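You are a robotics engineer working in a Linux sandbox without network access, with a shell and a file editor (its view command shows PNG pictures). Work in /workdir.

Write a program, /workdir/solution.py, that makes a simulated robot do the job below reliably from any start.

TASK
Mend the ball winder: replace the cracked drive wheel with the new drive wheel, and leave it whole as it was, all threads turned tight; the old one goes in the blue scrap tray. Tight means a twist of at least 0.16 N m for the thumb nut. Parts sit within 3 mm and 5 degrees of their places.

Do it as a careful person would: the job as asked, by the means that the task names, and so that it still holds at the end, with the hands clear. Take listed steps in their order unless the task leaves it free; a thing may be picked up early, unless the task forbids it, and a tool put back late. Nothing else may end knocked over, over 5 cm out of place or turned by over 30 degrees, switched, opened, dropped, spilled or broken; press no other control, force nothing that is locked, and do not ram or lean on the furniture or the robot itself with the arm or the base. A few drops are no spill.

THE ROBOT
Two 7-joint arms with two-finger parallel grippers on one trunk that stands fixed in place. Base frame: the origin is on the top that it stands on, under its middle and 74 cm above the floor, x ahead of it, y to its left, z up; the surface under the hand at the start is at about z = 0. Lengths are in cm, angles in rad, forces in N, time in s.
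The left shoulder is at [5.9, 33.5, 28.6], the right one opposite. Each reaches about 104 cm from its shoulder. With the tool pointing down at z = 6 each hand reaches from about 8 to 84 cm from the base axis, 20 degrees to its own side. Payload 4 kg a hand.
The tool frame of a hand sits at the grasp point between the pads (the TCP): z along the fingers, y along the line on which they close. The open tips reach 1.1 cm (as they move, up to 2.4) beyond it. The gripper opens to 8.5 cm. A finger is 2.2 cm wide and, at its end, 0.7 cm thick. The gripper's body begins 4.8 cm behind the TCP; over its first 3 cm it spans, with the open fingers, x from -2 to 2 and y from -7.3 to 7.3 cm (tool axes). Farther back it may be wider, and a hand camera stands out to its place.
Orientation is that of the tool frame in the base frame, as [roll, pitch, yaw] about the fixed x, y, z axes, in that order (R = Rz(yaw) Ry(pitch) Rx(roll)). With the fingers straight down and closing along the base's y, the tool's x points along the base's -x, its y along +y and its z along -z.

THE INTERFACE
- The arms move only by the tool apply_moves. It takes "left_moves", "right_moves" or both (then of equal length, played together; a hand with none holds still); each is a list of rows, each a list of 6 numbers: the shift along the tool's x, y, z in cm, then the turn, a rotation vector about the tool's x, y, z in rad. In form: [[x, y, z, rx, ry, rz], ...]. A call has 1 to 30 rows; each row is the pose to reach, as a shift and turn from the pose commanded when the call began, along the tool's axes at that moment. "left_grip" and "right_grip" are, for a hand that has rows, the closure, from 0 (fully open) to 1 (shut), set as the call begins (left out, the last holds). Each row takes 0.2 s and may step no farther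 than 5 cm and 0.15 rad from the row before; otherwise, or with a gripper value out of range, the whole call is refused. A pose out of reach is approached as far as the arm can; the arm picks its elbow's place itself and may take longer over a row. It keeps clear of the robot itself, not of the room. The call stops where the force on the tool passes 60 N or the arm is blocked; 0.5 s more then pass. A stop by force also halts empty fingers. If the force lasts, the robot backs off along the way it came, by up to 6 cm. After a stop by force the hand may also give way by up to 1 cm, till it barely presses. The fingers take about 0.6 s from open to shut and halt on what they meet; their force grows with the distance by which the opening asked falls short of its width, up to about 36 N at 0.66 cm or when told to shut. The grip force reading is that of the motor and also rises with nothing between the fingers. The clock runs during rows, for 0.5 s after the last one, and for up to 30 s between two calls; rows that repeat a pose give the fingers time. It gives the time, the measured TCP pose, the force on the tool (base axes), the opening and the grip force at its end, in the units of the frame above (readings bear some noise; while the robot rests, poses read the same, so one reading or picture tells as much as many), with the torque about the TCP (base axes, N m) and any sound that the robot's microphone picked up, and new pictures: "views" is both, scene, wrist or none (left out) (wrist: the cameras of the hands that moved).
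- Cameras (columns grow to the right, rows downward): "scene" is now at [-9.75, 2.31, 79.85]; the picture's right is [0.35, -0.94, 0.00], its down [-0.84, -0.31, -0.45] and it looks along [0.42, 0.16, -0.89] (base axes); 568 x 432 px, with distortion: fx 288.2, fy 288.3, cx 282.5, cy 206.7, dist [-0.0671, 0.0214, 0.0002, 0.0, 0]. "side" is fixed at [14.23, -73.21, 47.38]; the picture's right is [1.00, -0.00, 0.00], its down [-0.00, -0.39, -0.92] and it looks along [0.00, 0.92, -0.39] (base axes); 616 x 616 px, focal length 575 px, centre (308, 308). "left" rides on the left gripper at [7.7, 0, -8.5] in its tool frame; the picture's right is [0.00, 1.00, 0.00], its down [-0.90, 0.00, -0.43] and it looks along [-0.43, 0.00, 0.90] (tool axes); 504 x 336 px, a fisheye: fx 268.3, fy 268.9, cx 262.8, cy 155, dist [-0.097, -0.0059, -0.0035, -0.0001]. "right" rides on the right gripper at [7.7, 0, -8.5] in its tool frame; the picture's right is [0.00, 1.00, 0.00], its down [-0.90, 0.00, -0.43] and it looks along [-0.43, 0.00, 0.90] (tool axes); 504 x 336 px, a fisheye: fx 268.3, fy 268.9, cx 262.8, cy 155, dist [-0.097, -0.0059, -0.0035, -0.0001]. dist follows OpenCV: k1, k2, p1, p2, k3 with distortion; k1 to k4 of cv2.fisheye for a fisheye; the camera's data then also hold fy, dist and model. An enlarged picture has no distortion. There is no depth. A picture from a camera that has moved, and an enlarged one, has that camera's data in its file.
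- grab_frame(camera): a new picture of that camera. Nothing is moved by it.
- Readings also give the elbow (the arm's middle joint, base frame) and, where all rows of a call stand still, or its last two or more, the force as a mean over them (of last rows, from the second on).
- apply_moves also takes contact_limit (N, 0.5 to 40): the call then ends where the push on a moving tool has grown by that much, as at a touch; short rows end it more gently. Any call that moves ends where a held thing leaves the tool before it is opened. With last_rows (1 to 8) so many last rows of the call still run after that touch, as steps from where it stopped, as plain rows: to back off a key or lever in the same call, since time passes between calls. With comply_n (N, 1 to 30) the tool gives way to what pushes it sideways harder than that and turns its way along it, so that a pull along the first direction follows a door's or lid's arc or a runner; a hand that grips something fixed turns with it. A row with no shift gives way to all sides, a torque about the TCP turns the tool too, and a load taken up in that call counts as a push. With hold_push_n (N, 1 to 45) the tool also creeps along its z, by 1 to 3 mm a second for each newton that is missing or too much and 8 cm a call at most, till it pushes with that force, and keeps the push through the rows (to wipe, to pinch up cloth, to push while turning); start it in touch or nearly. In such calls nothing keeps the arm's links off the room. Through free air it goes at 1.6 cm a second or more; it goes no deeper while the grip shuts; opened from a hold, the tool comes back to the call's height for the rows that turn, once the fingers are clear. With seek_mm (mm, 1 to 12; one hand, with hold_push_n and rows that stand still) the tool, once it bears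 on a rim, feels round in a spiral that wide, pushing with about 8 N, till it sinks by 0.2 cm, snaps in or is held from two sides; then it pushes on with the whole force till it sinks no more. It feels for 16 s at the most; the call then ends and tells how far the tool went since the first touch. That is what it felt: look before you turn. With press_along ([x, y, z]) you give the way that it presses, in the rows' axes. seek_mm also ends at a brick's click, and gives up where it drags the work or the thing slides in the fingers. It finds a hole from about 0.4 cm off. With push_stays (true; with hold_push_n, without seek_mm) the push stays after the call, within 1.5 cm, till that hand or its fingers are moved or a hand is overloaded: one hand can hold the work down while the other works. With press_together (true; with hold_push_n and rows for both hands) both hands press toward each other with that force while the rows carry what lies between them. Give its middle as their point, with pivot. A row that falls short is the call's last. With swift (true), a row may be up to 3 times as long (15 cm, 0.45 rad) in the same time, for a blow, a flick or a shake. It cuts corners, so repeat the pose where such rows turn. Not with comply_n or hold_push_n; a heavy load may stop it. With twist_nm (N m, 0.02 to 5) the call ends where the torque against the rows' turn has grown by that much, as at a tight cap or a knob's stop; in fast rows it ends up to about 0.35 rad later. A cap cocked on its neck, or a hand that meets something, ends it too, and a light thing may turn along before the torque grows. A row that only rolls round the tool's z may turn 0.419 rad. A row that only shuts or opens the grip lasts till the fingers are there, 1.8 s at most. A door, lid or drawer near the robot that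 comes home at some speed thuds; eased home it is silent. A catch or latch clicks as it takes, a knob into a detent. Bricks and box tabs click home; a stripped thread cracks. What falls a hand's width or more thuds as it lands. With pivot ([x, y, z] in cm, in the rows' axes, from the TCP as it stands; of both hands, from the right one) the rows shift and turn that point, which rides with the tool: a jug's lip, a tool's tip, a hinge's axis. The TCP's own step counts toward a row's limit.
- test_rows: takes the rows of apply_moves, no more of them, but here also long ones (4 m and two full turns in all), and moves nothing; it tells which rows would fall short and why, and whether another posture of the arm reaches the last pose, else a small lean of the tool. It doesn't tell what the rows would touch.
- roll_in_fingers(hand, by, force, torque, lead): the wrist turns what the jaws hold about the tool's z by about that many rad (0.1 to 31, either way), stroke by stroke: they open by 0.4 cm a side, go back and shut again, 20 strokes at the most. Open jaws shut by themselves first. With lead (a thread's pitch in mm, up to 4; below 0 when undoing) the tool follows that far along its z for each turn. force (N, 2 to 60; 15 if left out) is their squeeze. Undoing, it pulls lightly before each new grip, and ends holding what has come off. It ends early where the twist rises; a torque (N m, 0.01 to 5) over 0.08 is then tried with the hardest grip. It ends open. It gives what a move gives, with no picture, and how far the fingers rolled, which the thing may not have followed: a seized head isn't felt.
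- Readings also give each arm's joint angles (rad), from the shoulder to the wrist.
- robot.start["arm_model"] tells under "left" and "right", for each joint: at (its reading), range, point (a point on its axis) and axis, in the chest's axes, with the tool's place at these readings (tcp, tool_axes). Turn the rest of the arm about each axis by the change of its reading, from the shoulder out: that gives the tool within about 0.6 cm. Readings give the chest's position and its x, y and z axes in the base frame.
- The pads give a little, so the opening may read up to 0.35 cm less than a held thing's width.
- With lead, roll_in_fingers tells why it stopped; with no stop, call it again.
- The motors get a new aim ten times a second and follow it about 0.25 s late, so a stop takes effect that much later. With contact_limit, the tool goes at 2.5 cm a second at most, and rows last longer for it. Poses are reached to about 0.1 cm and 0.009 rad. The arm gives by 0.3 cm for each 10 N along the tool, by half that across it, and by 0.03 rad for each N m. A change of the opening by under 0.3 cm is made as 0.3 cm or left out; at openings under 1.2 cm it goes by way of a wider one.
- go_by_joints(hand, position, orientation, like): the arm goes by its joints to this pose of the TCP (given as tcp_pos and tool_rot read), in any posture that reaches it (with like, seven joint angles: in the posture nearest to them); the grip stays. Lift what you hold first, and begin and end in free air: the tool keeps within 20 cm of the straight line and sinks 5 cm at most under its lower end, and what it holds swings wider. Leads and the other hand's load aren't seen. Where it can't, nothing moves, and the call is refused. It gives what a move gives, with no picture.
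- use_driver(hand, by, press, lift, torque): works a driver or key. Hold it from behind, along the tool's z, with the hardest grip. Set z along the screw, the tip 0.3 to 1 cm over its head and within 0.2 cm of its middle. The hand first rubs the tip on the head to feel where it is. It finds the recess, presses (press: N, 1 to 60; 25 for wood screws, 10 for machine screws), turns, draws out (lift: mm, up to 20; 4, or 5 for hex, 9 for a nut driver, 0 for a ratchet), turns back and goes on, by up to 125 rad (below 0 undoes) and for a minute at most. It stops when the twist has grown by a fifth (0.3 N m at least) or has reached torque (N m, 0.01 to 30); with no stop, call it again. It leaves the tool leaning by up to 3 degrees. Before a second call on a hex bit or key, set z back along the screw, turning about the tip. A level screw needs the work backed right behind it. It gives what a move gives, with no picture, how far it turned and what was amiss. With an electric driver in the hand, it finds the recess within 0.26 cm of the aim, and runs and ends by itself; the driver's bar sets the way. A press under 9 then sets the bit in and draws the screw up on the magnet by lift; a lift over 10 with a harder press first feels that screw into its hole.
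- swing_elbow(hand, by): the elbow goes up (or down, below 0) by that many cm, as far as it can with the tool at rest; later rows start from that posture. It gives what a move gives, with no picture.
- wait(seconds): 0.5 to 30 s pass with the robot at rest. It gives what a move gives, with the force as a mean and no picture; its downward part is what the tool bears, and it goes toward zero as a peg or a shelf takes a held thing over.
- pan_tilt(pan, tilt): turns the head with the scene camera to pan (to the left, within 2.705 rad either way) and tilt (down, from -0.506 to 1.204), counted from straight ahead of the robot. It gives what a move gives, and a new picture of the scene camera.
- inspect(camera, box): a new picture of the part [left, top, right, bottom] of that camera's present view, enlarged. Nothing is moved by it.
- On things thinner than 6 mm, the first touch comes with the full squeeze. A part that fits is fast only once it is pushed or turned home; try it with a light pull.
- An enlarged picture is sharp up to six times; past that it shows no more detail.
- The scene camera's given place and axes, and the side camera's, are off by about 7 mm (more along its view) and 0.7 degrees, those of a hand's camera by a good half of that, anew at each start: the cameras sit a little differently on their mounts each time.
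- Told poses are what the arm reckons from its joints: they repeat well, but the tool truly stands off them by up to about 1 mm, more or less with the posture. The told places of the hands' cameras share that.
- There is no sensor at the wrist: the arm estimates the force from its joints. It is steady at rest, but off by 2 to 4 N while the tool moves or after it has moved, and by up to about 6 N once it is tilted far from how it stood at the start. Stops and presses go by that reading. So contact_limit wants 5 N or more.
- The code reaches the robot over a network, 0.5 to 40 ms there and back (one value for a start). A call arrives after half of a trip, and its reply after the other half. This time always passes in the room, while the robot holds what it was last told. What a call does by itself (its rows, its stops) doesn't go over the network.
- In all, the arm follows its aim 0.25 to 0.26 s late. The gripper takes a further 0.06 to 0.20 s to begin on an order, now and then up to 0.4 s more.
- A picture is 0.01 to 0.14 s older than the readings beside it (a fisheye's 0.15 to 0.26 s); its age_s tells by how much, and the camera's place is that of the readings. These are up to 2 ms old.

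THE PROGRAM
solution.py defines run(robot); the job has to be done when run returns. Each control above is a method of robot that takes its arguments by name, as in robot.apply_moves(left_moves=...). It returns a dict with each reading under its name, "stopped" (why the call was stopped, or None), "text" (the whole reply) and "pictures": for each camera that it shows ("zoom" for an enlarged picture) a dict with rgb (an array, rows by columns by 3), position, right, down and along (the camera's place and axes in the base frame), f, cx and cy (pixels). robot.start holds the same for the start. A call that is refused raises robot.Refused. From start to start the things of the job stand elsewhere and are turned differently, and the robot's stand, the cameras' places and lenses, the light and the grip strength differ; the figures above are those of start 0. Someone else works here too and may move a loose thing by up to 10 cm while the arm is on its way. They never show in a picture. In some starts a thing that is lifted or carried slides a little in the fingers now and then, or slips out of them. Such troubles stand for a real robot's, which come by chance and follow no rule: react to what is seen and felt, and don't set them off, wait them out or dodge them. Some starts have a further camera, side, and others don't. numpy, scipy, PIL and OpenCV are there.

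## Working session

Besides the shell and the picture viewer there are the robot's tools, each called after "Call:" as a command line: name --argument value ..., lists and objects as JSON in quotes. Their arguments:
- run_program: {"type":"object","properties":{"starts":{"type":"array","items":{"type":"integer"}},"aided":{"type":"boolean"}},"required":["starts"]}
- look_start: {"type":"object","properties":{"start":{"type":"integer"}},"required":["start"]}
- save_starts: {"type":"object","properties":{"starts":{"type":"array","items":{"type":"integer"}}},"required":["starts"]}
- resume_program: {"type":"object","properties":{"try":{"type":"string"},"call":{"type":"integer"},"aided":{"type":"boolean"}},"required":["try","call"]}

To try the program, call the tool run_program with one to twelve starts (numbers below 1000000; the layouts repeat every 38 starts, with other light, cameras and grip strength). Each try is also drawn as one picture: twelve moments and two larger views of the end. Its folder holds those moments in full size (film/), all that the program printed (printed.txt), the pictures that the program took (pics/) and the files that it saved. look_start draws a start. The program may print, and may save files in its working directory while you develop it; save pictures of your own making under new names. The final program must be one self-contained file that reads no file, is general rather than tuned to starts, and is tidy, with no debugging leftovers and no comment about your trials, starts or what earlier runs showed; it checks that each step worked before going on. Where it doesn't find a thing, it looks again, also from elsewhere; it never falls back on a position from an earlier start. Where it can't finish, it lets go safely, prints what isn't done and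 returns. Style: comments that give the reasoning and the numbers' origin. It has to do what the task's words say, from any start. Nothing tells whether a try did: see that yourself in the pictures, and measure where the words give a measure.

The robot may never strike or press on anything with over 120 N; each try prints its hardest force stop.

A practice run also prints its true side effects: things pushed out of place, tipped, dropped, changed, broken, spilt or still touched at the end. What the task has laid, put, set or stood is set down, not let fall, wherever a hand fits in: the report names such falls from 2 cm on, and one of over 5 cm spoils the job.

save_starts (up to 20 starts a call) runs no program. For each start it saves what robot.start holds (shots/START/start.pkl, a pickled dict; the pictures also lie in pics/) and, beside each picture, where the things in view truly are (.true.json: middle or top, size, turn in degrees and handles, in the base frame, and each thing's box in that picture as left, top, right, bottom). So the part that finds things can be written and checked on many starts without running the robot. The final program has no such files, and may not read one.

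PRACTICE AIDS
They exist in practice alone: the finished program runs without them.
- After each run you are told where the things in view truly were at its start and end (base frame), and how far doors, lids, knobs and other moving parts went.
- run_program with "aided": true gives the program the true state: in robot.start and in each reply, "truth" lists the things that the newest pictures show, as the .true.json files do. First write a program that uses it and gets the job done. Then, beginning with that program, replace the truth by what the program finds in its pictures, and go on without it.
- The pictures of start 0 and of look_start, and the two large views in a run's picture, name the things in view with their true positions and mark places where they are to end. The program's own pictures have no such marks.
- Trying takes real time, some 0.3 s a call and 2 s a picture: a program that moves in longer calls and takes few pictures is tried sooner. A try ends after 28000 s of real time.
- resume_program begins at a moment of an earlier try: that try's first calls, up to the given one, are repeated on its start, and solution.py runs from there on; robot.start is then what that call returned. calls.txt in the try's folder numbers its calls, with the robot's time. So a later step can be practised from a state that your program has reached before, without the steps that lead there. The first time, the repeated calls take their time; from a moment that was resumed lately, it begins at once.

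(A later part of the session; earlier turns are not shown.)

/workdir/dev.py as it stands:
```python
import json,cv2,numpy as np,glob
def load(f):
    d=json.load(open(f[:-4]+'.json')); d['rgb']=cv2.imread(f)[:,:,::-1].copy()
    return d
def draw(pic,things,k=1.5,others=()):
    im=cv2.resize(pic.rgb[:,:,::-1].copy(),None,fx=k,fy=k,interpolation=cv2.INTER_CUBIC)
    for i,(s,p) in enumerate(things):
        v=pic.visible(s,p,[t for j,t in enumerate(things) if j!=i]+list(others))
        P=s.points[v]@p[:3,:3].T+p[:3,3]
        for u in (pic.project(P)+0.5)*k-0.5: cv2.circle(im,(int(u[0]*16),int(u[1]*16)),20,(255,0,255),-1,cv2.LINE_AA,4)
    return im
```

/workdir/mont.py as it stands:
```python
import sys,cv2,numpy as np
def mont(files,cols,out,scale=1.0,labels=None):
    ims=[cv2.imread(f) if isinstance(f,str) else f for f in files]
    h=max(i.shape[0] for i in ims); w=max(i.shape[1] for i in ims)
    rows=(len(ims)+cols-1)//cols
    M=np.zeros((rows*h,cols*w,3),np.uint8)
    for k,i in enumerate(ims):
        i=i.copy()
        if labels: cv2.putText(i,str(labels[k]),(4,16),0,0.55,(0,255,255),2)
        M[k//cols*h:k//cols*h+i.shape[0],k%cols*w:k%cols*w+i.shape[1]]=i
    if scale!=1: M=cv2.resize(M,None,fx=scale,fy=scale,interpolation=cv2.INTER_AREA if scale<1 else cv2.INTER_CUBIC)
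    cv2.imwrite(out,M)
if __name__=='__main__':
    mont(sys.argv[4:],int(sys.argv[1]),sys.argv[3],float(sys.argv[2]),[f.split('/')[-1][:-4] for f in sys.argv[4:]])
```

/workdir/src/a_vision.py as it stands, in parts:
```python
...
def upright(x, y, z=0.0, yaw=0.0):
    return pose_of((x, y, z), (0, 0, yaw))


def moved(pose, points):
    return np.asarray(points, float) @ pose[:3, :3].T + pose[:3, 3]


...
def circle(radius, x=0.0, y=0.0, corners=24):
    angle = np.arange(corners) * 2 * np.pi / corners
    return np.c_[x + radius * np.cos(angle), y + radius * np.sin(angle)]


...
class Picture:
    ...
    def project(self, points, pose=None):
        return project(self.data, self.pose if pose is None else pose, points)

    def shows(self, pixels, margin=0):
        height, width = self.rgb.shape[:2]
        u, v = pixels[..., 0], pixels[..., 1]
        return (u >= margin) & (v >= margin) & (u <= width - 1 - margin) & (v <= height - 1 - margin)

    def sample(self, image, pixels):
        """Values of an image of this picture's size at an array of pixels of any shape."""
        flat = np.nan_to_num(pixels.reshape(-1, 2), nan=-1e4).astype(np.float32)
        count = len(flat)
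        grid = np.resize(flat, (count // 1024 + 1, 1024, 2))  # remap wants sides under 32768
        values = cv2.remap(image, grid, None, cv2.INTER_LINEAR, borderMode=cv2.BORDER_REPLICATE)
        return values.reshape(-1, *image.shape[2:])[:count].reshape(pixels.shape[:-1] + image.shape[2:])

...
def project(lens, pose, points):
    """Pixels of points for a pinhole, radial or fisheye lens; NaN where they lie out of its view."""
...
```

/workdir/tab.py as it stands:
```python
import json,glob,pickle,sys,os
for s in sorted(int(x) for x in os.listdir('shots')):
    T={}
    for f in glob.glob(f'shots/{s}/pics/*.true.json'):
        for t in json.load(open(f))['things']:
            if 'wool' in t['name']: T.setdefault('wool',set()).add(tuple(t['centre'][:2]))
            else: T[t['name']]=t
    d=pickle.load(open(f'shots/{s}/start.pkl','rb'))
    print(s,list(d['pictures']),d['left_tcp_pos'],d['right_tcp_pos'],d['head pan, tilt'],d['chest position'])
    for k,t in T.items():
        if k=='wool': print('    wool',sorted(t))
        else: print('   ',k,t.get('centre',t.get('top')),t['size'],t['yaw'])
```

```bash
cd /workdir; python3 tab.py; python3 mont.py 4 0.8 v/m.png shots/{0,1,2,3,4,5,6,7,8,9,10,11}/pics/000_scene.png
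```

```text
0 ['scene', 'right', 'left', 'side'] [49.0, 55.52, 28.69] [37.49, -2.86, 37.01] [0.354, 1.101] [0.01, 0.0, 28.58]
    ball winder base [21.0, 12.3, 6.9] [22.5, 10.4, 13.8] -40.0
    drive wheel [14.3, -16.3, 1.4] [9.0, 9.0, 2.8] 150.0
    crank [27.4, 6.8, 6.6] [8.5, 3.2, 4.8] -40.0
    collar [25.4, 8.5, 6.1] [2.6, 2.6, 0.9] -40.0
    thumb nut [25.4, 8.5, 7.2] [3.0, 3.0, 1.4] -40.0
    cracked drive wheel [25.4, 8.5, 4.2] [9.0, 9.0, 2.8] -40.0
    blue scrap tray [20.2, 35.0, 0.4] [12.6, 12.6] -90.0
    wool [(28.5, 58.0), (46.5, 43.0), (55.5, 60.0)]
    leaflet [52.1, 5.0, 13.3] [42.0, 19.3, 26.5] -84.0
1 ['scene', 'right', 'left', 'side'] [42.54, 17.34, 33.86] [42.11, -18.52, 36.37] [0.251, 1.201] [-0.01, 0.0, 28.57]
    ball winder base [19.4, 1.9, 6.9] [22.5, 10.4, 13.8] -138.0
    drive wheel [19.9, -18.4, 1.4] [9.0, 9.0, 2.8] -115.0
    crank [13.2, -3.7, 6.6] [8.5, 3.2, 4.8] -138.0
    collar [15.1, -1.9, 6.1] [2.6, 2.6, 0.9] -138.0
    thumb nut [15.1, -1.9, 7.2] [3.0, 3.0, 1.4] -138.0
    cracked drive wheel [15.1, -1.9, 4.2] [9.0, 9.0, 2.8] -138.0
    blue scrap tray [20.2, 25.0, 0.4] [12.6, 12.6] -90.0
    leaflet [49.7, -6.6, 13.3] [42.0, 19.3, 26.5] -72.0
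    wool [(46.5, -43.0), (46.5, 33.0)]
    scrap tray [20.2, 25.0, 1.0] [13.5, 13.5, 2.0] -90.0
2 ['scene', 'right', 'left', 'side'] [54.26, -2.24, 28.02] [40.34, -51.63, 35.66] [-0.408, 1.054] [-0.01, -0.01, 28.57]
    ball winder base [23.9, -20.8, 6.9] [22.5, 10.4, 13.8] -170.0
    drive wheel [22.7, -35.8, 1.4] [9.0, 9.0, 2.8] 71.0
    crank [15.6, -22.3, 6.6] [8.5, 3.2, 4.8] -170.0
    collar [18.2, -21.8, 6.1] [2.6, 2.6, 0.9] -170.0
    thumb nut [18.2, -21.8, 7.2] [3.0, 3.0, 1.4] -170.0
    cracked drive wheel [18.2, -21.8, 4.2] [9.0, 9.0, 2.8] -170.0
    blue scrap tray [20.2, 5.0, 0.4] [12.6, 12.6] -90.0
    leaflet [50.2, -20.7, 13.3] [42.0, 19.3, 26.5] -97.0
    wool [(28.5, -78.0), (46.5, -63.0), (46.5, 13.0), (55.5, 30.0)]
    scrap tray [20.2, 5.0, 1.0] [13.5, 13.5, 2.0] -90.0
3 ['scene', 'right', 'left', 'side'] [44.75, 30.89, 32.89] [37.47, -3.58, 35.84] [0.33, 1.131] [-0.01, -0.02, 28.59]
    ball winder base [28.2, 9.6, 6.9] [22.5, 10.4, 13.8] -99.0
    drive wheel [21.2, -20.4, 1.4] [9.0, 9.0, 2.8] 133.0
    crank [26.8, 1.3, 6.6] [8.5, 3.2, 4.8] -99.0
    collar [27.3, 3.9, 6.1] [2.6, 2.6, 0.9] -99.0
    thumb nut [27.3, 3.9, 7.2] [3.0, 3.0, 1.4] -99.0
    cracked drive wheel [27.3, 3.9, 4.2] [9.0, 9.0, 2.8] -99.0
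    blue scrap tray [25.2, 40.0, 0.4] [12.6, 12.6] -90.0
    leaflet [54.3, 17.0, 13.3] [42.0, 19.3, 26.5] -90.0
    wool [(51.5, -28.0), (51.5, 48.0)]
    scrap tray [25.2, 40.0, 1.0] [13.5, 13.5, 2.0] -90.0
4 ['scene', 'right', 'left', 'side'] [41.81, 19.17, 27.09] [47.13, -27.18, 27.23] [0.031, 1.14] [-0.0, 0.01, 28.58]
    ball winder base [26.8, -0.3, 6.9] [22.5, 10.4, 13.8] -141.0
    drive wheel [19.8, -26.9, 1.4] [9.0, 9.0, 2.8] -101.0
    crank [20.2, -5.5, 6.6] [8.5, 3.2, 4.8] -141.0
    collar [22.3, -3.9, 6.1] [2.6, 2.6, 0.9] -141.0
    thumb nut [22.3, -3.9, 7.2] [3.0, 3.0, 1.4] -141.0
    cracked drive wheel [22.3, -3.9, 4.2] [9.0, 9.0, 2.8] -141.0
    blue scrap tray [25.2, 30.0, 0.4] [12.6, 12.6] -90.0
    wool [(33.5, -53.0), (33.5, 53.0), (51.5, -38.0), (51.5, 38.0), (60.5, -55.0)]
    leaflet [59.7, -7.1, 13.3] [42.0, 19.3, 26.5] -90.0
    scrap tray [25.2, 30.0, 1.0] [13.5, 13.5, 2.0] -90.0
5 ['scene', 'right', 'left', 'side'] [49.24, 51.34, 32.41] [37.18, 5.68, 34.78] [0.061, 1.236] [-0.01, -0.01, 28.57]
    ball winder base [12.5, 4.7, 6.9] [22.5, 10.4, 13.8] 83.0
    drive wheel [22.7, 33.5, 1.4] [9.0, 9.0, 2.8] -6.0
    crank [13.5, 13.0, 6.6] [8.5, 3.2, 4.8] 83.0
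    collar [13.2, 10.4, 6.1] [2.6, 2.6, 0.9] 83.0
    thumb nut [13.2, 10.4, 7.2] [3.0, 3.0, 1.4] 83.0
    cracked drive wheel [13.2, 10.4, 4.2] [9.0, 9.0, 2.8] 83.0
    blue scrap tray [4.8, -20.0, 0.4] [12.6, 12.6] 90.0
6 ['scene', 'right', 'left', 'side'] [45.71, -4.99, 37.76] [42.25, -62.24, 30.14] [-0.188, 1.157] [-0.03, 0.0, 28.6]
    ball winder base [12.9, -5.8, 6.9] [22.5, 10.4, 13.8] -92.0
    drive wheel [26.7, -46.4, 1.4] [9.0, 9.0, 2.8] 140.0
    crank [12.7, -14.2, 6.6] [8.5, 3.2, 4.8] -92.0
    collar [12.8, -11.6, 6.1] [2.6, 2.6, 0.9] -92.0
    thumb nut [12.8, -11.6, 7.2] [3.0, 3.0, 1.4] -92.0
    cracked drive wheel [12.8, -11.6, 4.2] [9.0, 9.0, 2.8] -92.0
    blue scrap tray [25.2, 15.0, 0.4] [12.6, 12.6] -90.0
    wool [(33.5, -68.0), (51.5, -53.0), (51.5, 23.0), (60.5, -70.0)]
    leaflet [58.6, -12.9, 13.3] [42.0, 19.3, 26.5] -89.0
7 ['scene', 'right', 'left', 'side'] [54.25, -2.25, 31.26] [45.78, -59.66, 26.91] [-0.461, 1.201] [-0.0, -0.01, 28.57]
    ball winder base [25.8, -20.6, 6.9] [22.5, 10.4, 13.8] -80.0
    drive wheel [0.6, -20.8, 1.4] [9.0, 9.0, 2.8] -148.0
    crank [27.3, -28.8, 6.6] [8.5, 3.2, 4.8] -80.0
    collar [26.8, -26.2, 6.1] [2.6, 2.6, 0.9] -80.0
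    thumb nut [26.8, -26.2, 7.2] [3.0, 3.0, 1.4] -80.0
    cracked drive wheel [26.8, -26.2, 4.2] [9.0, 9.0, 2.8] -80.0
    blue scrap tray [20.2, 5.0, 0.4] [12.6, 12.6] -90.0
    wool [(28.5, -78.0), (46.5, -63.0), (46.5, 13.0), (55.5, -80.0), (55.5, 30.0)]
    leaflet [54.4, -22.3, 13.3] [42.0, 19.3, 26.5] -95.0
8 ['scene', 'right', 'left', 'side'] [45.89, 3.27, 37.77] [50.77, -39.75, 31.48] [0.056, 1.098] [0.0, 0.01, 28.58]
    ball winder base [17.5, -7.7, 6.9] [22.5, 10.4, 13.8] -62.0
    drive wheel [35.9, -26.1, 1.4] [9.0, 9.0, 2.8] -115.0
    crank [21.5, -15.1, 6.6] [8.5, 3.2, 4.8] -62.0
    collar [20.2, -12.8, 6.1] [2.6, 2.6, 0.9] -62.0
    thumb nut [20.2, -12.8, 7.2] [3.0, 3.0, 1.4] -62.0
    cracked drive wheel [20.2, -12.8, 4.2] [9.0, 9.0, 2.8] -62.0
    blue scrap tray [25.2, 30.0, 0.4] [12.6, 12.6] -90.0
    wool [(33.5, -53.0), (51.5, -38.0), (60.5, -55.0)]
    leaflet [51.5, 4.3, 13.3] [42.0, 19.3, 26.5] -94.0
9 ['scene', 'right', 'left', 'side'] [52.76, 48.34, 29.99] [37.45, -3.28, 33.63] [0.169, 1.154] [0.0, 0.0, 28.57]
    ball winder base [26.4, 13.9, 6.9] [22.5, 10.4, 13.8] -97.0
    drive wheel [19.5, -15.5, 1.4] [9.0, 9.0, 2.8] 47.0
    crank [25.4, 5.6, 6.6] [8.5, 3.2, 4.8] -97.0
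    collar [25.7, 8.2, 6.1] [2.6, 2.6, 0.9] -97.0
    thumb nut [25.7, 8.2, 7.2] [3.0, 3.0, 1.4] -97.0
    cracked drive wheel [25.7, 8.2, 4.2] [9.0, 9.0, 2.8] -97.0
    blue scrap tray [25.2, 40.0, 0.4] [12.6, 12.6] -90.0
    wool [(33.5, 63.0), (51.5, -28.0), (51.5, 48.0), (60.5, 65.0)]
    leaflet [51.8, 4.9, 13.3] [42.0, 19.3, 26.5] -93.0
    scrap tray [25.2, 40.0, 1.0] [13.5, 13.5, 2.0] -90.0
10 ['scene', 'right', 'left', 'side'] [45.94, -1.19, 37.77] [42.61, -53.71, 36.32] [-0.257, 1.115] [0.0, 0.01, 28.58]
    ball winder base [26.2, -17.1, 6.9] [22.5, 10.4, 13.8] -43.0
    drive wheel [18.9, -40.6, 1.4] [9.0, 9.0, 2.8] 50.0
    crank [32.4, -22.8, 6.6] [8.5, 3.2, 4.8] -43.0
    collar [30.4, -21.0, 6.1] [2.6, 2.6, 0.9] -43.0
    thumb nut [30.4, -21.0, 7.2] [3.0, 3.0, 1.4] -43.0
    cracked drive wheel [30.4, -21.0, 4.2] [9.0, 9.0, 2.8] -43.0
    blue scrap tray [20.2, 15.0, 0.4] [12.6, 12.6] -90.0
    leaflet [51.0, -15.1, 13.3] [42.0, 19.3, 26.5] -94.0
    wool [(28.5, -68.0), (46.5, -53.0), (46.5, 23.0), (55.5, -70.0)]
11 ['scene', 'right', 'left', 'side'] [42.62, 17.22, 28.59] [43.77, -14.16, 34.12] [0.147, 1.131] [0.01, -0.01, 28.57]
    ball winder base [24.1, 0.9, 6.9] [22.5, 10.4, 13.8] -118.0
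    drive wheel [28.1, -18.9, 1.4] [9.0, 9.0, 2.8] 178.0
    crank [20.1, -6.4, 6.6] [8.5, 3.2, 4.8] -118.0
    collar [21.4, -4.1, 6.1] [2.6, 2.6, 0.9] -118.0
    thumb nut [21.4, -4.1, 7.2] [3.0, 3.0, 1.4] -118.0
    cracked drive wheel [21.4, -4.1, 4.2] [9.0, 9.0, 2.8] -118.0
    blue scrap tray [25.2, 40.0, 0.4] [12.6, 12.6] -90.0
    leaflet [52.7, 5.5, 13.3] [42.0, 19.3, 26.5] -80.0
    wool [(33.5, -43.0), (51.5, -28.0), (51.5, 48.0)]
    scrap tray [25.2, 40.0, 1.0] [13.5, 13.5, 2.0] -90.0
12 ['scene', 'right', 'left', 'side'] [45.97, -1.8, 37.73] [43.99, -49.75, 31.49] [-0.356, 1.066] [0.03, 0.01, 28.56]
    ball winder base [32.4, -23.8, 6.9] [22.5, 10.4, 13.8] -57.0
    drive wheel [23.8, -51.4, 1.4] [9.0, 9.0, 2.8] 121.0
    crank [37.0, -30.8, 6.6] [8.5, 3.2, 4.8] -57.0
    collar [35.6, -28.6, 6.1] [2.6, 2.6, 0.9] -57.0
    thumb nut [35.6, -28.6, 7.2] [3.0, 3.0, 1.4] -57.0
    cracked drive wheel [35.6, -28.6, 4.2] [9.0, 9.0, 2.8] -57.0
    blue scrap tray [25.2, 15.0, 0.4] [12.6, 12.6] -90.0
    wool [(33.5, -68.0), (51.5, -53.0), (51.5, 23.0), (60.5, -70.0)]
    leaflet [60.6, -19.4, 13.3] [42.0, 19.3, 26.5] -90.0
13 ['scene', 'right', 'left', 'side'] [45.12, -8.7, 27.62] [39.42, -53.98, 36.63] [-0.227, 1.098] [-0.01, 0.01, 28.59]
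    ball winder base [26.2, -13.4, 6.9] [22.5, 10.4, 13.8] -44.0
    drive wheel [30.5, -37.7, 1.4] [9.0, 9.0, 2.8] -117.0
    crank [32.2, -19.2, 6.6] [8.5, 3.2, 4.8] -44.0
    collar [30.3, -17.3, 6.1] [2.6, 2.6, 0.9] -44.0
    thumb nut [30.3, -17.4, 7.2] [3.0, 3.0, 1.4] -44.0
    cracked drive wheel [30.3, -17.4, 4.2] [9.0, 9.0, 2.8] -44.0
    blue scrap tray [25.2, 10.0, 0.4] [12.6, 12.6] -90.0
    leaflet [55.4, -19.6, 13.3] [42.0, 19.3, 26.5] -80.0
    wool [(33.5, -73.0), (51.5, -58.0), (51.5, 18.0), (60.5, -75.0)]
    scrap tray [25.2, 10.0, 1.0] [13.5, 13.5, 2.0] -90.0
14 ['scene', 'right', 'left', 'side'] [37.05, 27.25, 36.17] [37.39, -3.91, 34.7] [-0.276, 1.201] [0.01, 0.01, 28.57]
    ball winder base [15.0, 0.8, 6.9] [22.5, 10.4, 13.8] 82.0
    drive wheel [23.2, 22.8, 1.4] [9.0, 9.0, 2.8] 141.0
    crank [16.1, 9.1, 6.6] [8.5, 3.2, 4.8] 82.0
    collar [15.7, 6.5, 6.1] [2.6, 2.6, 0.9] 82.0
    thumb nut [15.7, 6.5, 7.2] [3.0, 3.0, 1.4] 82.0
    cracked drive wheel [15.7, 6.5, 4.2] [9.0, 9.0, 2.8] 82.0
    blue scrap tray [4.8, -20.0, 0.4] [12.6, 12.6] 90.0
15 ['scene', 'right', 'left', 'side'] [36.29, 9.98, 35.2] [49.3, -22.81, 30.89] [-0.168, 1.127] [0.01, -0.0, 28.57]
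    ball winder base [18.6, 0.8, 6.9] [22.5, 10.4, 13.8] -121.0
    drive wheel [32.0, -28.6, 1.4] [9.0, 9.0, 2.8] 122.0
    crank [14.2, -6.4, 6.6] [8.5, 3.2, 4.8] -121.0
    collar [15.6, -4.1, 6.1] [2.6, 2.6, 0.9] -121.0
    thumb nut [15.6, -4.1, 7.2] [3.0, 3.0, 1.4] -121.0
    cracked drive wheel [15.6, -4.1, 4.2] [9.0, 9.0, 2.8] -121.0
    blue scrap tray [25.2, 25.0, 0.4] [12.6, 12.6] -90.0
    leaflet [55.2, 1.8, 13.3] [42.0, 19.3, 26.5] -94.0
    wool [(51.5, -43.0), (51.5, 33.0)]
    scrap tray [25.2, 25.0, 1.0] [13.5, 13.5, 2.0] -90.0
16 ['scene', 'right', 'left', 'side'] [41.88, 62.5, 27.7] [37.66, 0.54, 28.68] [0.712, 1.201] [0.01, 0.01, 28.58]
    ball winder base [29.9, 27.2, 6.9] [22.5, 10.4, 13.8] -74.0
    drive wheel [8.2, 11.7, 1.4] [9.0, 9.0, 2.8] -11.0
    crank [32.1, 19.1, 6.6] [8.5, 3.2, 4.8] -74.0
    collar [31.4, 21.7, 6.1] [2.6, 2.6, 0.9] -74.0
    thumb nut [31.4, 21.7, 7.2] [3.0, 3.0, 1.4] -74.0
    cracked drive wheel [31.4, 21.7, 4.2] [9.0, 9.0, 2.8] -74.0
    blue scrap tray [25.2, 50.0, 0.4] [12.6, 12.6] -90.0
    wool [(33.5, -33.0), (33.5, 73.0), (51.5, -18.0), (51.5, 58.0), (60.5, 75.0)]
    leaflet [56.6, 20.0, 13.3] [42.0, 19.3, 26.5] -101.0
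    scrap tray [25.2, 50.0, 1.0] [13.5, 13.5, 2.0] -90.0
17 ['scene', 'right', 'left', 'side'] [40.89, 35.79, 33.09] [37.51, 3.1, 33.91] [0.534, 1.201] [-0.01, -0.01, 28.58]
    ball winder base [21.8, 9.0, 6.9] [22.5, 10.4, 13.8] -15.0
    drive wheel [17.3, -10.2, 1.4] [9.0, 9.0, 2.8] 147.0
    crank [30.0, 6.9, 6.6] [8.5, 3.2, 4.8] -15.0
    collar [27.4, 7.6, 6.1] [2.6, 2.6, 0.9] -15.0
    thumb nut [27.4, 7.6, 7.2] [3.0, 3.0, 1.4] -15.0
    cracked drive wheel [27.4, 7.6, 4.2] [9.0, 9.0, 2.8] -15.0
    blue scrap tray [25.2, 40.0, 0.4] [12.6, 12.6] -90.0
    wool [(33.5, 63.0), (51.5, 48.0)]
    leaflet [58.7, 15.9, 13.3] [42.0, 19.3, 26.5] -84.0
    scrap tray [25.2, 40.0, 1.0] [13.5, 13.5, 2.0] -90.0
18 ['scene', 'right', 'left', 'side'] [45.81, -4.13, 37.77] [42.49, -53.59, 33.85] [-0.326, 1.115] [0.0, 0.01, 28.58]
    ball winder base [19.9, -16.7, 6.9] [22.5, 10.4, 13.8] -90.0
    drive wheel [30.9, -42.5, 1.4] [9.0, 9.0, 2.8] -148.0
    crank [19.9, -25.1, 6.6] [8.5, 3.2, 4.8] -90.0
    collar [19.9, -22.4, 6.1] [2.6, 2.6, 0.9] -90.0
    thumb nut [19.9, -22.4, 7.2] [3.0, 3.0, 1.4] -90.0
    cracked drive wheel [19.9, -22.4, 4.2] [9.0, 9.0, 2.8] -90.0
    blue scrap tray [25.2, 15.0, 0.4] [12.6, 12.6] -90.0
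    wool [(33.5, -68.0), (51.5, -53.0), (51.5, 23.0), (60.5, -70.0)]
    leaflet [56.6, -16.7, 13.3] [42.0, 19.3, 26.5] -101.0
19 ['scene', 'right', 'left', 'side'] [38.25, 25.53, 35.25] [35.42, -12.6, 37.31] [-0.04, 1.084] [-0.01, 0.02, 28.58]
    ball winder base [19.8, 2.4, 6.9] [22.5, 10.4, 13.8] -149.0
    drive wheel [8.7, -19.7, 1.4] [9.0, 9.0, 2.8] 177.0
    crank [12.6, -1.9, 6.6] [8.5, 3.2, 4.8] -149.0
    collar [14.9, -0.6, 6.1] [2.6, 2.6, 0.9] -149.0
    thumb nut [14.9, -0.6, 7.2] [3.0, 3.0, 1.4] -149.0
    cracked drive wheel [14.9, -0.6, 4.2] [9.0, 9.0, 2.8] -149.0
    blue scrap tray [25.2, 30.0, 0.4] [12.6, 12.6] -90.0
    leaflet [54.6, -2.6, 13.3] [42.0, 19.3, 26.5] -82.0
    wool [(33.5, 53.0), (51.5, 38.0)]
    scrap tray [25.2, 30.0, 1.0] [13.5, 13.5, 2.0] -90.0
```

View /workdir/v/m.png

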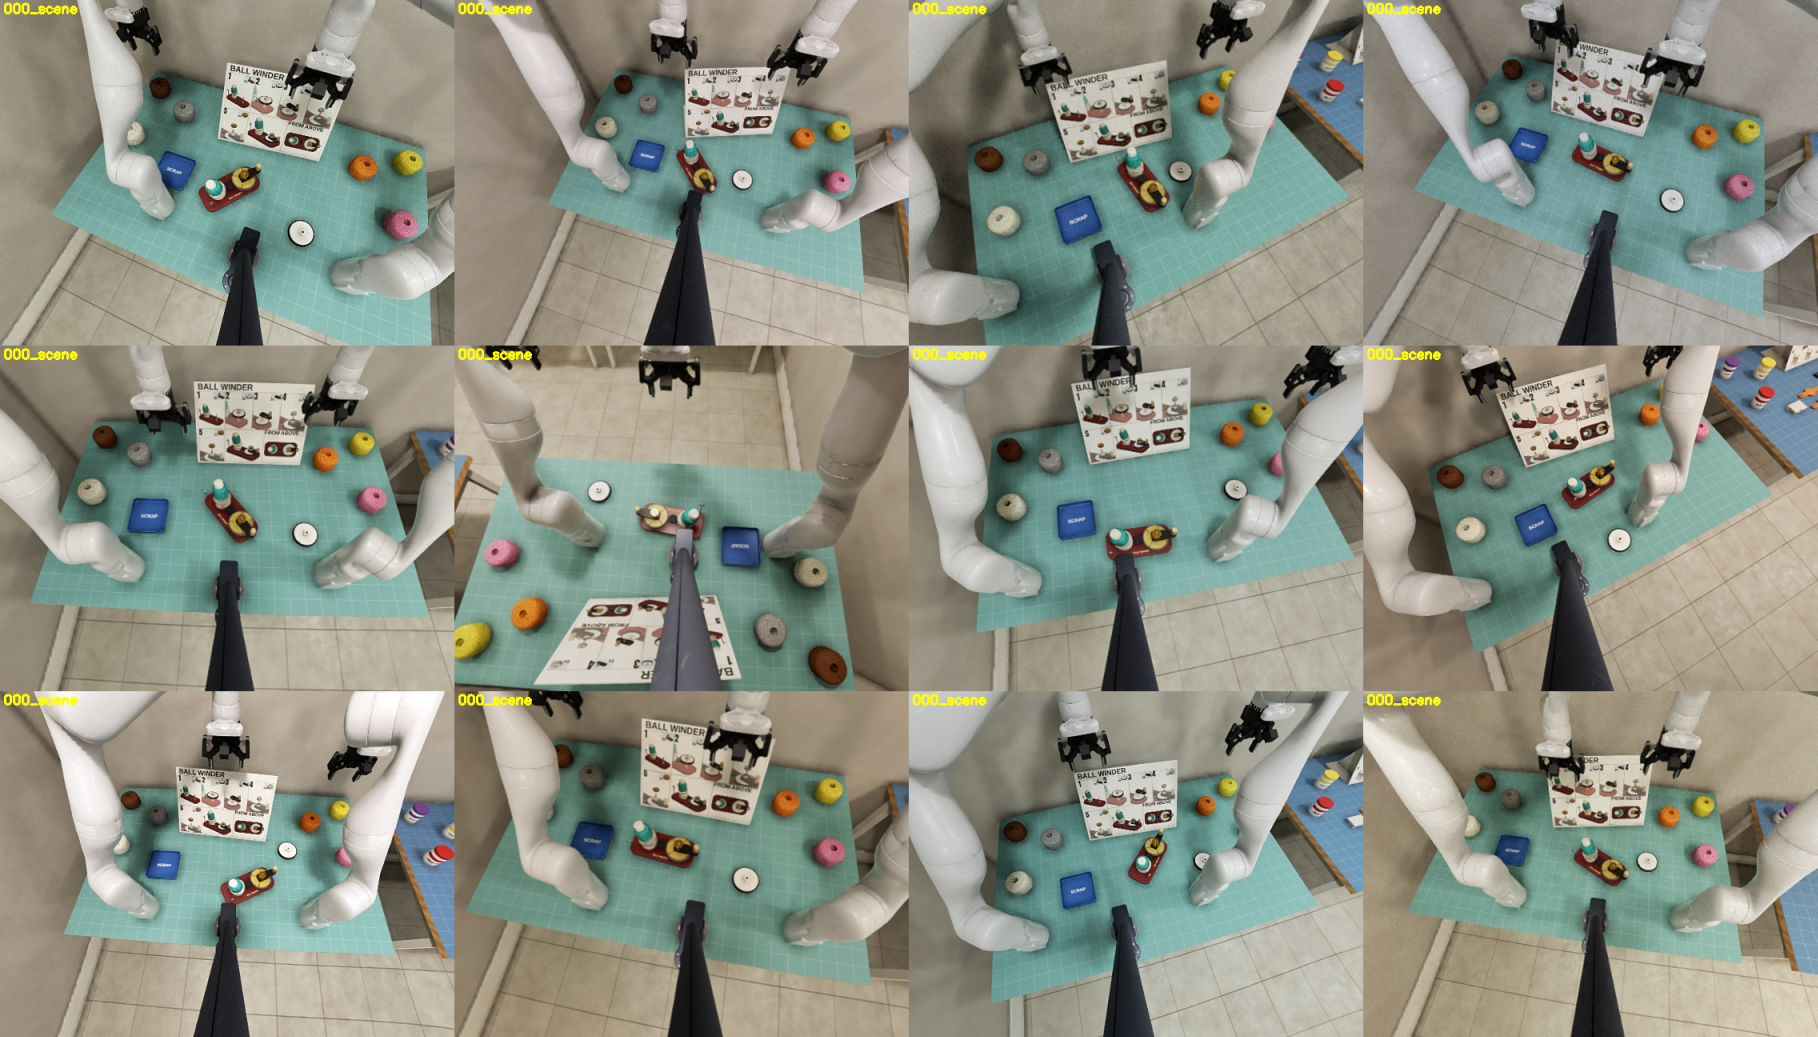

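```bash
cd /workdir; python3 mont.py 4 0.75 v/m.png runs/007_start0/pics/{013,020,052}_zoom.png runs/008_start0/pics/{096,105,113,122,130,135,153,171,178}_zoom.png; cat runs/008_start0/pics/105_zoom.json; cat shots/0/pics/000_right.json
```

```text
{"position": [31.29, 3.54, 20.84], "right": [-0.6416, -0.767, 0.0038], "down": [-0.6907, 0.5799, 0.432], "along": [-0.3336, 0.2745, -0.9018], "f": 1024.6, "cx": 264.3, "cy": 60.7, "age_s": 0.207}{"position": [29.71, -2.9, 45.45], "right": [0.0024, 1.0, 0.0018], "down": [0.9028, -0.0029, 0.4302], "along": [0.4302, 0.0006, -0.9028], "f": 268.3, "cx": 262.8, "cy": 155.0, "fy": 268.9, "dist": [-0.097, -0.0059, -0.0035, -0.0001], "model": "fisheye", "age_s": 0.21}
```

View /workdir/v/m.png

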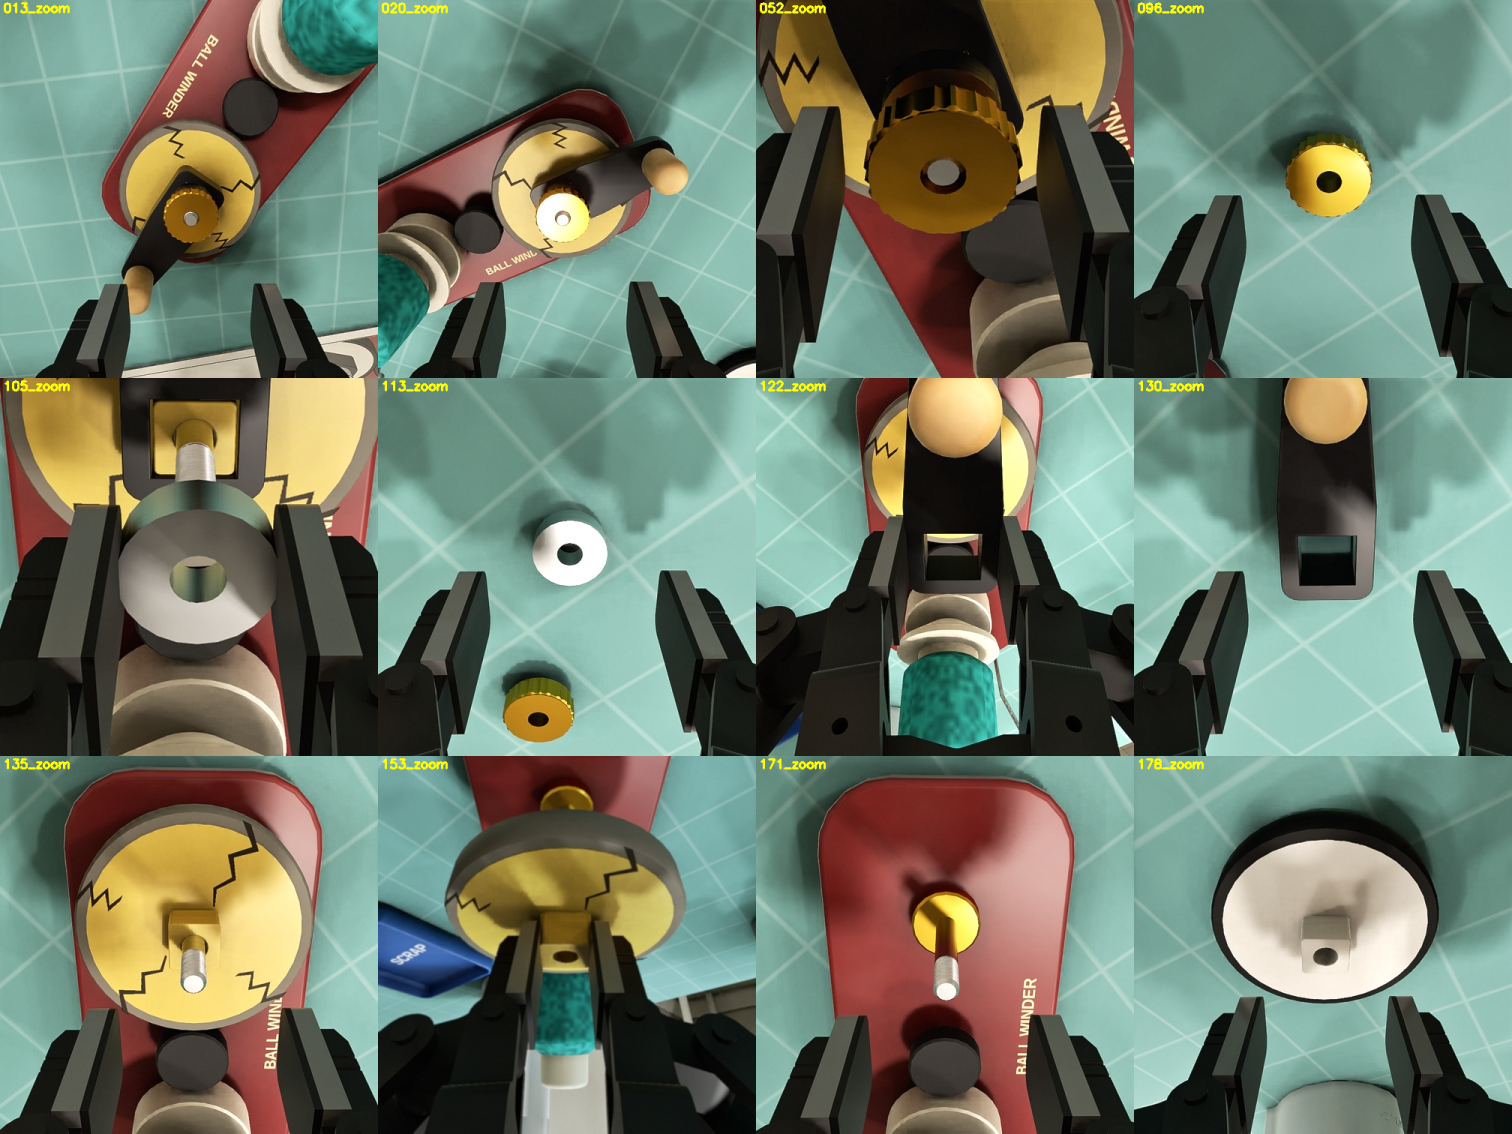

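```bash
cd /workdir; cat > col.py <<'EOF'
exec(open('src/a_vision.py').read())
from dev import *
import os
def things(s):
    T={}
    for f in glob.glob(f'shots/{s}/pics/*.true.json'):
        for t in json.load(open(f))['things']: T[t['name']]=t
    return T
for s in range(20):
    T=things(s)
    for cam in ('scene','right'):
        p=Picture(load(f'shots/{s}/pics/000_{cam}.png'))
        im=cv2.GaussianBlur(p.rgb.astype(np.float32),(0,0),0.7)+8
        F=np.dstack([np.log(im[...,0]/im[...,1]),np.log(im[...,2]/im[...,1]),im.max(2)])
        def st(P):
            px=p.project(P); ok=p.shows(px)
            if ok.sum()<5: return '      -      '
            v=np.median(p.sample(F,px[ok]),0); return '%5.2f %5.2f %3d'%tuple(v)
        g=np.mgrid[5:38:1.,-30:30:1.].reshape(2,-1).T
        n=T['thumb nut']; W=upright(*n['centre'][:2],0,np.radians(T['ball winder base']['yaw']))
        red=moved(W,[[x,y,1.5] for x in np.arange(-15,-4,.5) for y in (-4.3,4.3)])
        yel=moved(W,np.c_[circle(3.3),np.full(24,4.2)])
        wh=np.c_[circle(2.8,*T['drive wheel']['centre'][:2]),np.full(24,1.4)]
        bl=np.c_[circle(4.5,*T['blue scrap tray']['centre'][:2]),np.full(24,.4)]
        print(s,cam[:2],'mat',st(np.c_[g,np.zeros(len(g))]),'| red',st(red),'| yel',st(yel),'| wh',st(wh),'| bl',st(bl))
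EOF
python3 col.py
```

```text
Traceback (most recent call last):
  File "/workdir/col.py", line 24, in <module>
    bl=np.c_[circle(4.5,*T['blue scrap tray']['centre'][:2]),np.full(24,.4)]
                         ~~~~~~~~~~~~~~~~~~~~^^^^^^^^^^
KeyError: 'centre'
```

```bash
cd /workdir; sed -i "s/T\['blue scrap tray'\]\['centre'\]/T['blue scrap tray']['top']/" col.py; python3 col.py
```

```text
0 sc mat -0.32 -0.06 169 | red  0.39 -0.07 120 | yel  0.09 -0.29 131 | wh -0.00 -0.05 209 | bl -0.52  0.54 141
0 ri mat -0.28 -0.07 184 | red  0.82 -0.09 114 | yel  0.14 -0.62 217 | wh       -       | bl -0.48  0.51 163
1 sc mat -0.29 -0.04 157 | red  0.78 -0.07 103 | yel  0.16 -0.62 186 | wh  0.03 -0.03 232 | bl -0.50  0.54 153
1 ri mat -0.30 -0.07 157 | red  0.85 -0.10  91 | yel       -       | wh       -       | bl -0.50  0.50 161
2 sc mat -0.35 -0.06 149 | red  0.56 -0.08 104 | yel  0.14 -0.65 186 | wh  0.03 -0.09 165 | bl -0.51  0.52 149
2 ri mat -0.38 -0.03 147 | red  0.34 -0.04 105 | yel  0.08 -0.40 146 | wh -0.01 -0.06 152 | bl -0.60  0.57 151
3 sc mat -0.30 -0.01 161 | red  0.78 -0.04 103 | yel  0.12 -0.61 157 | wh -0.00 -0.00 212 | bl -0.55  0.58 146
3 ri mat -0.19 -0.06 142 | red  0.86 -0.08 104 | yel  0.18 -0.48 180 | wh  0.09 -0.05 205 | bl -0.43  0.50 128
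4 sc mat -0.32 -0.06 166 | red  0.39 -0.09  96 | yel  0.16 -0.49 124 | wh  0.02 -0.05 230 | bl -0.53  0.54 154
4 ri mat -0.30 -0.07 163 | red  0.90 -0.09 111 | yel       -       | wh       -       | bl       -      
5 sc mat -0.20 -0.07 172 | red  0.04 -0.06 188 | yel  0.08 -0.30 219 | wh  0.01 -0.03 236 | bl -0.39  0.46 131
5 ri mat -0.20 -0.06 195 | red       -       | yel       -       | wh  0.02 -0.03 254 | bl       -      
6 sc mat -0.32 -0.04 166 | red  0.24 -0.06 109 | yel  0.11 -0.46 143 | wh  0.00 -0.05 191 | bl -0.51  0.53 156
6 ri mat -0.33 -0.03 176 | red       -       | yel       -       | wh -0.01 -0.04 197 | bl       -      
7 sc mat -0.29 -0.08 149 | red  0.83 -0.10 114 | yel  0.18 -0.69 194 | wh  0.04 -0.05 247 | bl -0.45  0.51 146
7 ri mat -0.29 -0.06 147 | red  1.00 -0.06 104 | yel  0.19 -0.58 164 | wh       -       | bl       -      
8 sc mat -0.27 -0.05 190 | red  0.63 -0.07 137 | yel  0.14 -0.68 218 | wh  0.02 -0.03 257 | bl -0.48  0.52 174
8 ri mat -0.28 -0.05 185 | red       -       | yel       -       | wh  0.01 -0.03 238 | bl       -      
9 sc mat -0.28 -0.10 153 | red  0.88 -0.15 100 | yel  0.19 -0.74 172 | wh  0.05 -0.08 226 | bl -0.52  0.52  98
9 ri mat -0.30 -0.11 190 | red  0.87 -0.15 123 | yel  0.15 -0.71 223 | wh       -       | bl -0.50  0.48 130
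10 sc mat -0.36 -0.03 159 | red  0.28 -0.05  99 | yel  0.10 -0.57 162 | wh -0.05 -0.05 166 | bl -0.56  0.53 160
10 ri mat -0.16 -0.12 155 | red  1.01 -0.21 118 | yel  0.27 -0.74 200 | wh       -       | bl       -      
11 sc mat -0.28 -0.10 166 | red  0.82 -0.17 107 | yel  0.18 -0.78 182 | wh  0.02 -0.07 232 | bl -0.50  0.50 113
11 ri mat -0.30 -0.08 197 | red  0.81 -0.11 109 | yel       -       | wh -0.00 -0.00 262 | bl -0.49  0.50 159
12 sc mat -0.36 -0.04 153 | red  0.09 -0.06  96 | yel  0.16 -0.58 130 | wh -0.00 -0.03 192 | bl -0.57  0.55 149
12 ri mat -0.35 -0.05 168 | red  0.67 -0.09  99 | yel  0.12 -0.68 185 | wh       -       | bl       -      
13 sc mat -0.33 -0.02 169 | red  0.35 -0.05 113 | yel  0.11 -0.61 180 | wh  0.01 -0.03 211 | bl -0.51  0.55 170
13 ri mat -0.31 -0.03 196 | red  0.79 -0.10 150 | yel  0.10 -0.65 225 | wh  0.00 -0.00 262 | bl -0.54  0.53 219
14 sc mat -0.33 -0.07 162 | red  0.20 -0.07 175 | yel  0.07 -0.32 198 | wh  0.01 -0.04 244 | bl -0.41  0.45 153
14 ri mat -0.34 -0.05 180 | red       -       | yel       -       | wh -0.00 -0.03 251 | bl       -      
15 sc mat -0.34 -0.03 194 | red  0.78 -0.05 128 | yel  0.13 -0.66 212 | wh -0.00 -0.00 262 | bl -0.55  0.57 189
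15 ri mat -0.27 -0.08 131 | red       -       | yel       -       | wh       -       | bl       -      
16 sc mat -0.39  0.03 168 | red  0.70  0.02  97 | yel  0.05 -0.40 108 | wh -0.08  0.03 207 | bl -0.63  0.61 151
16 ri mat -0.30 -0.00 207 | red  0.46 -0.02 126 | yel  0.09 -0.56 197 | wh       -       | bl -0.40 -0.01 201
17 sc mat -0.32 -0.04 176 | red  0.24 -0.05 109 | yel  0.10 -0.59 180 | wh -0.00 -0.03 226 | bl -0.56  0.55 155
17 ri mat -0.31 -0.02 186 | red       -       | yel  0.06 -0.39 212 | wh       -       | bl -0.56  0.54 163
18 sc mat -0.37 -0.02 159 | red  0.23 -0.03  90 | yel  0.12 -0.58 133 | wh -0.00 -0.04 193 | bl -0.58  0.56 158
18 ri mat -0.36 -0.04 156 | red  0.94 -0.06  82 | yel  0.11 -0.75 173 | wh -0.00 -0.05 188 | bl       -      
19 sc mat -0.29 -0.06 175 | red  0.46 -0.09 109 | yel  0.14 -0.60 191 | wh  0.03 -0.04 236 | bl -0.51  0.52 152
19 ri mat -0.31 -0.05 180 | red  0.52 -0.06 135 | yel       -       | wh       -       | bl -0.53  0.52 169
```

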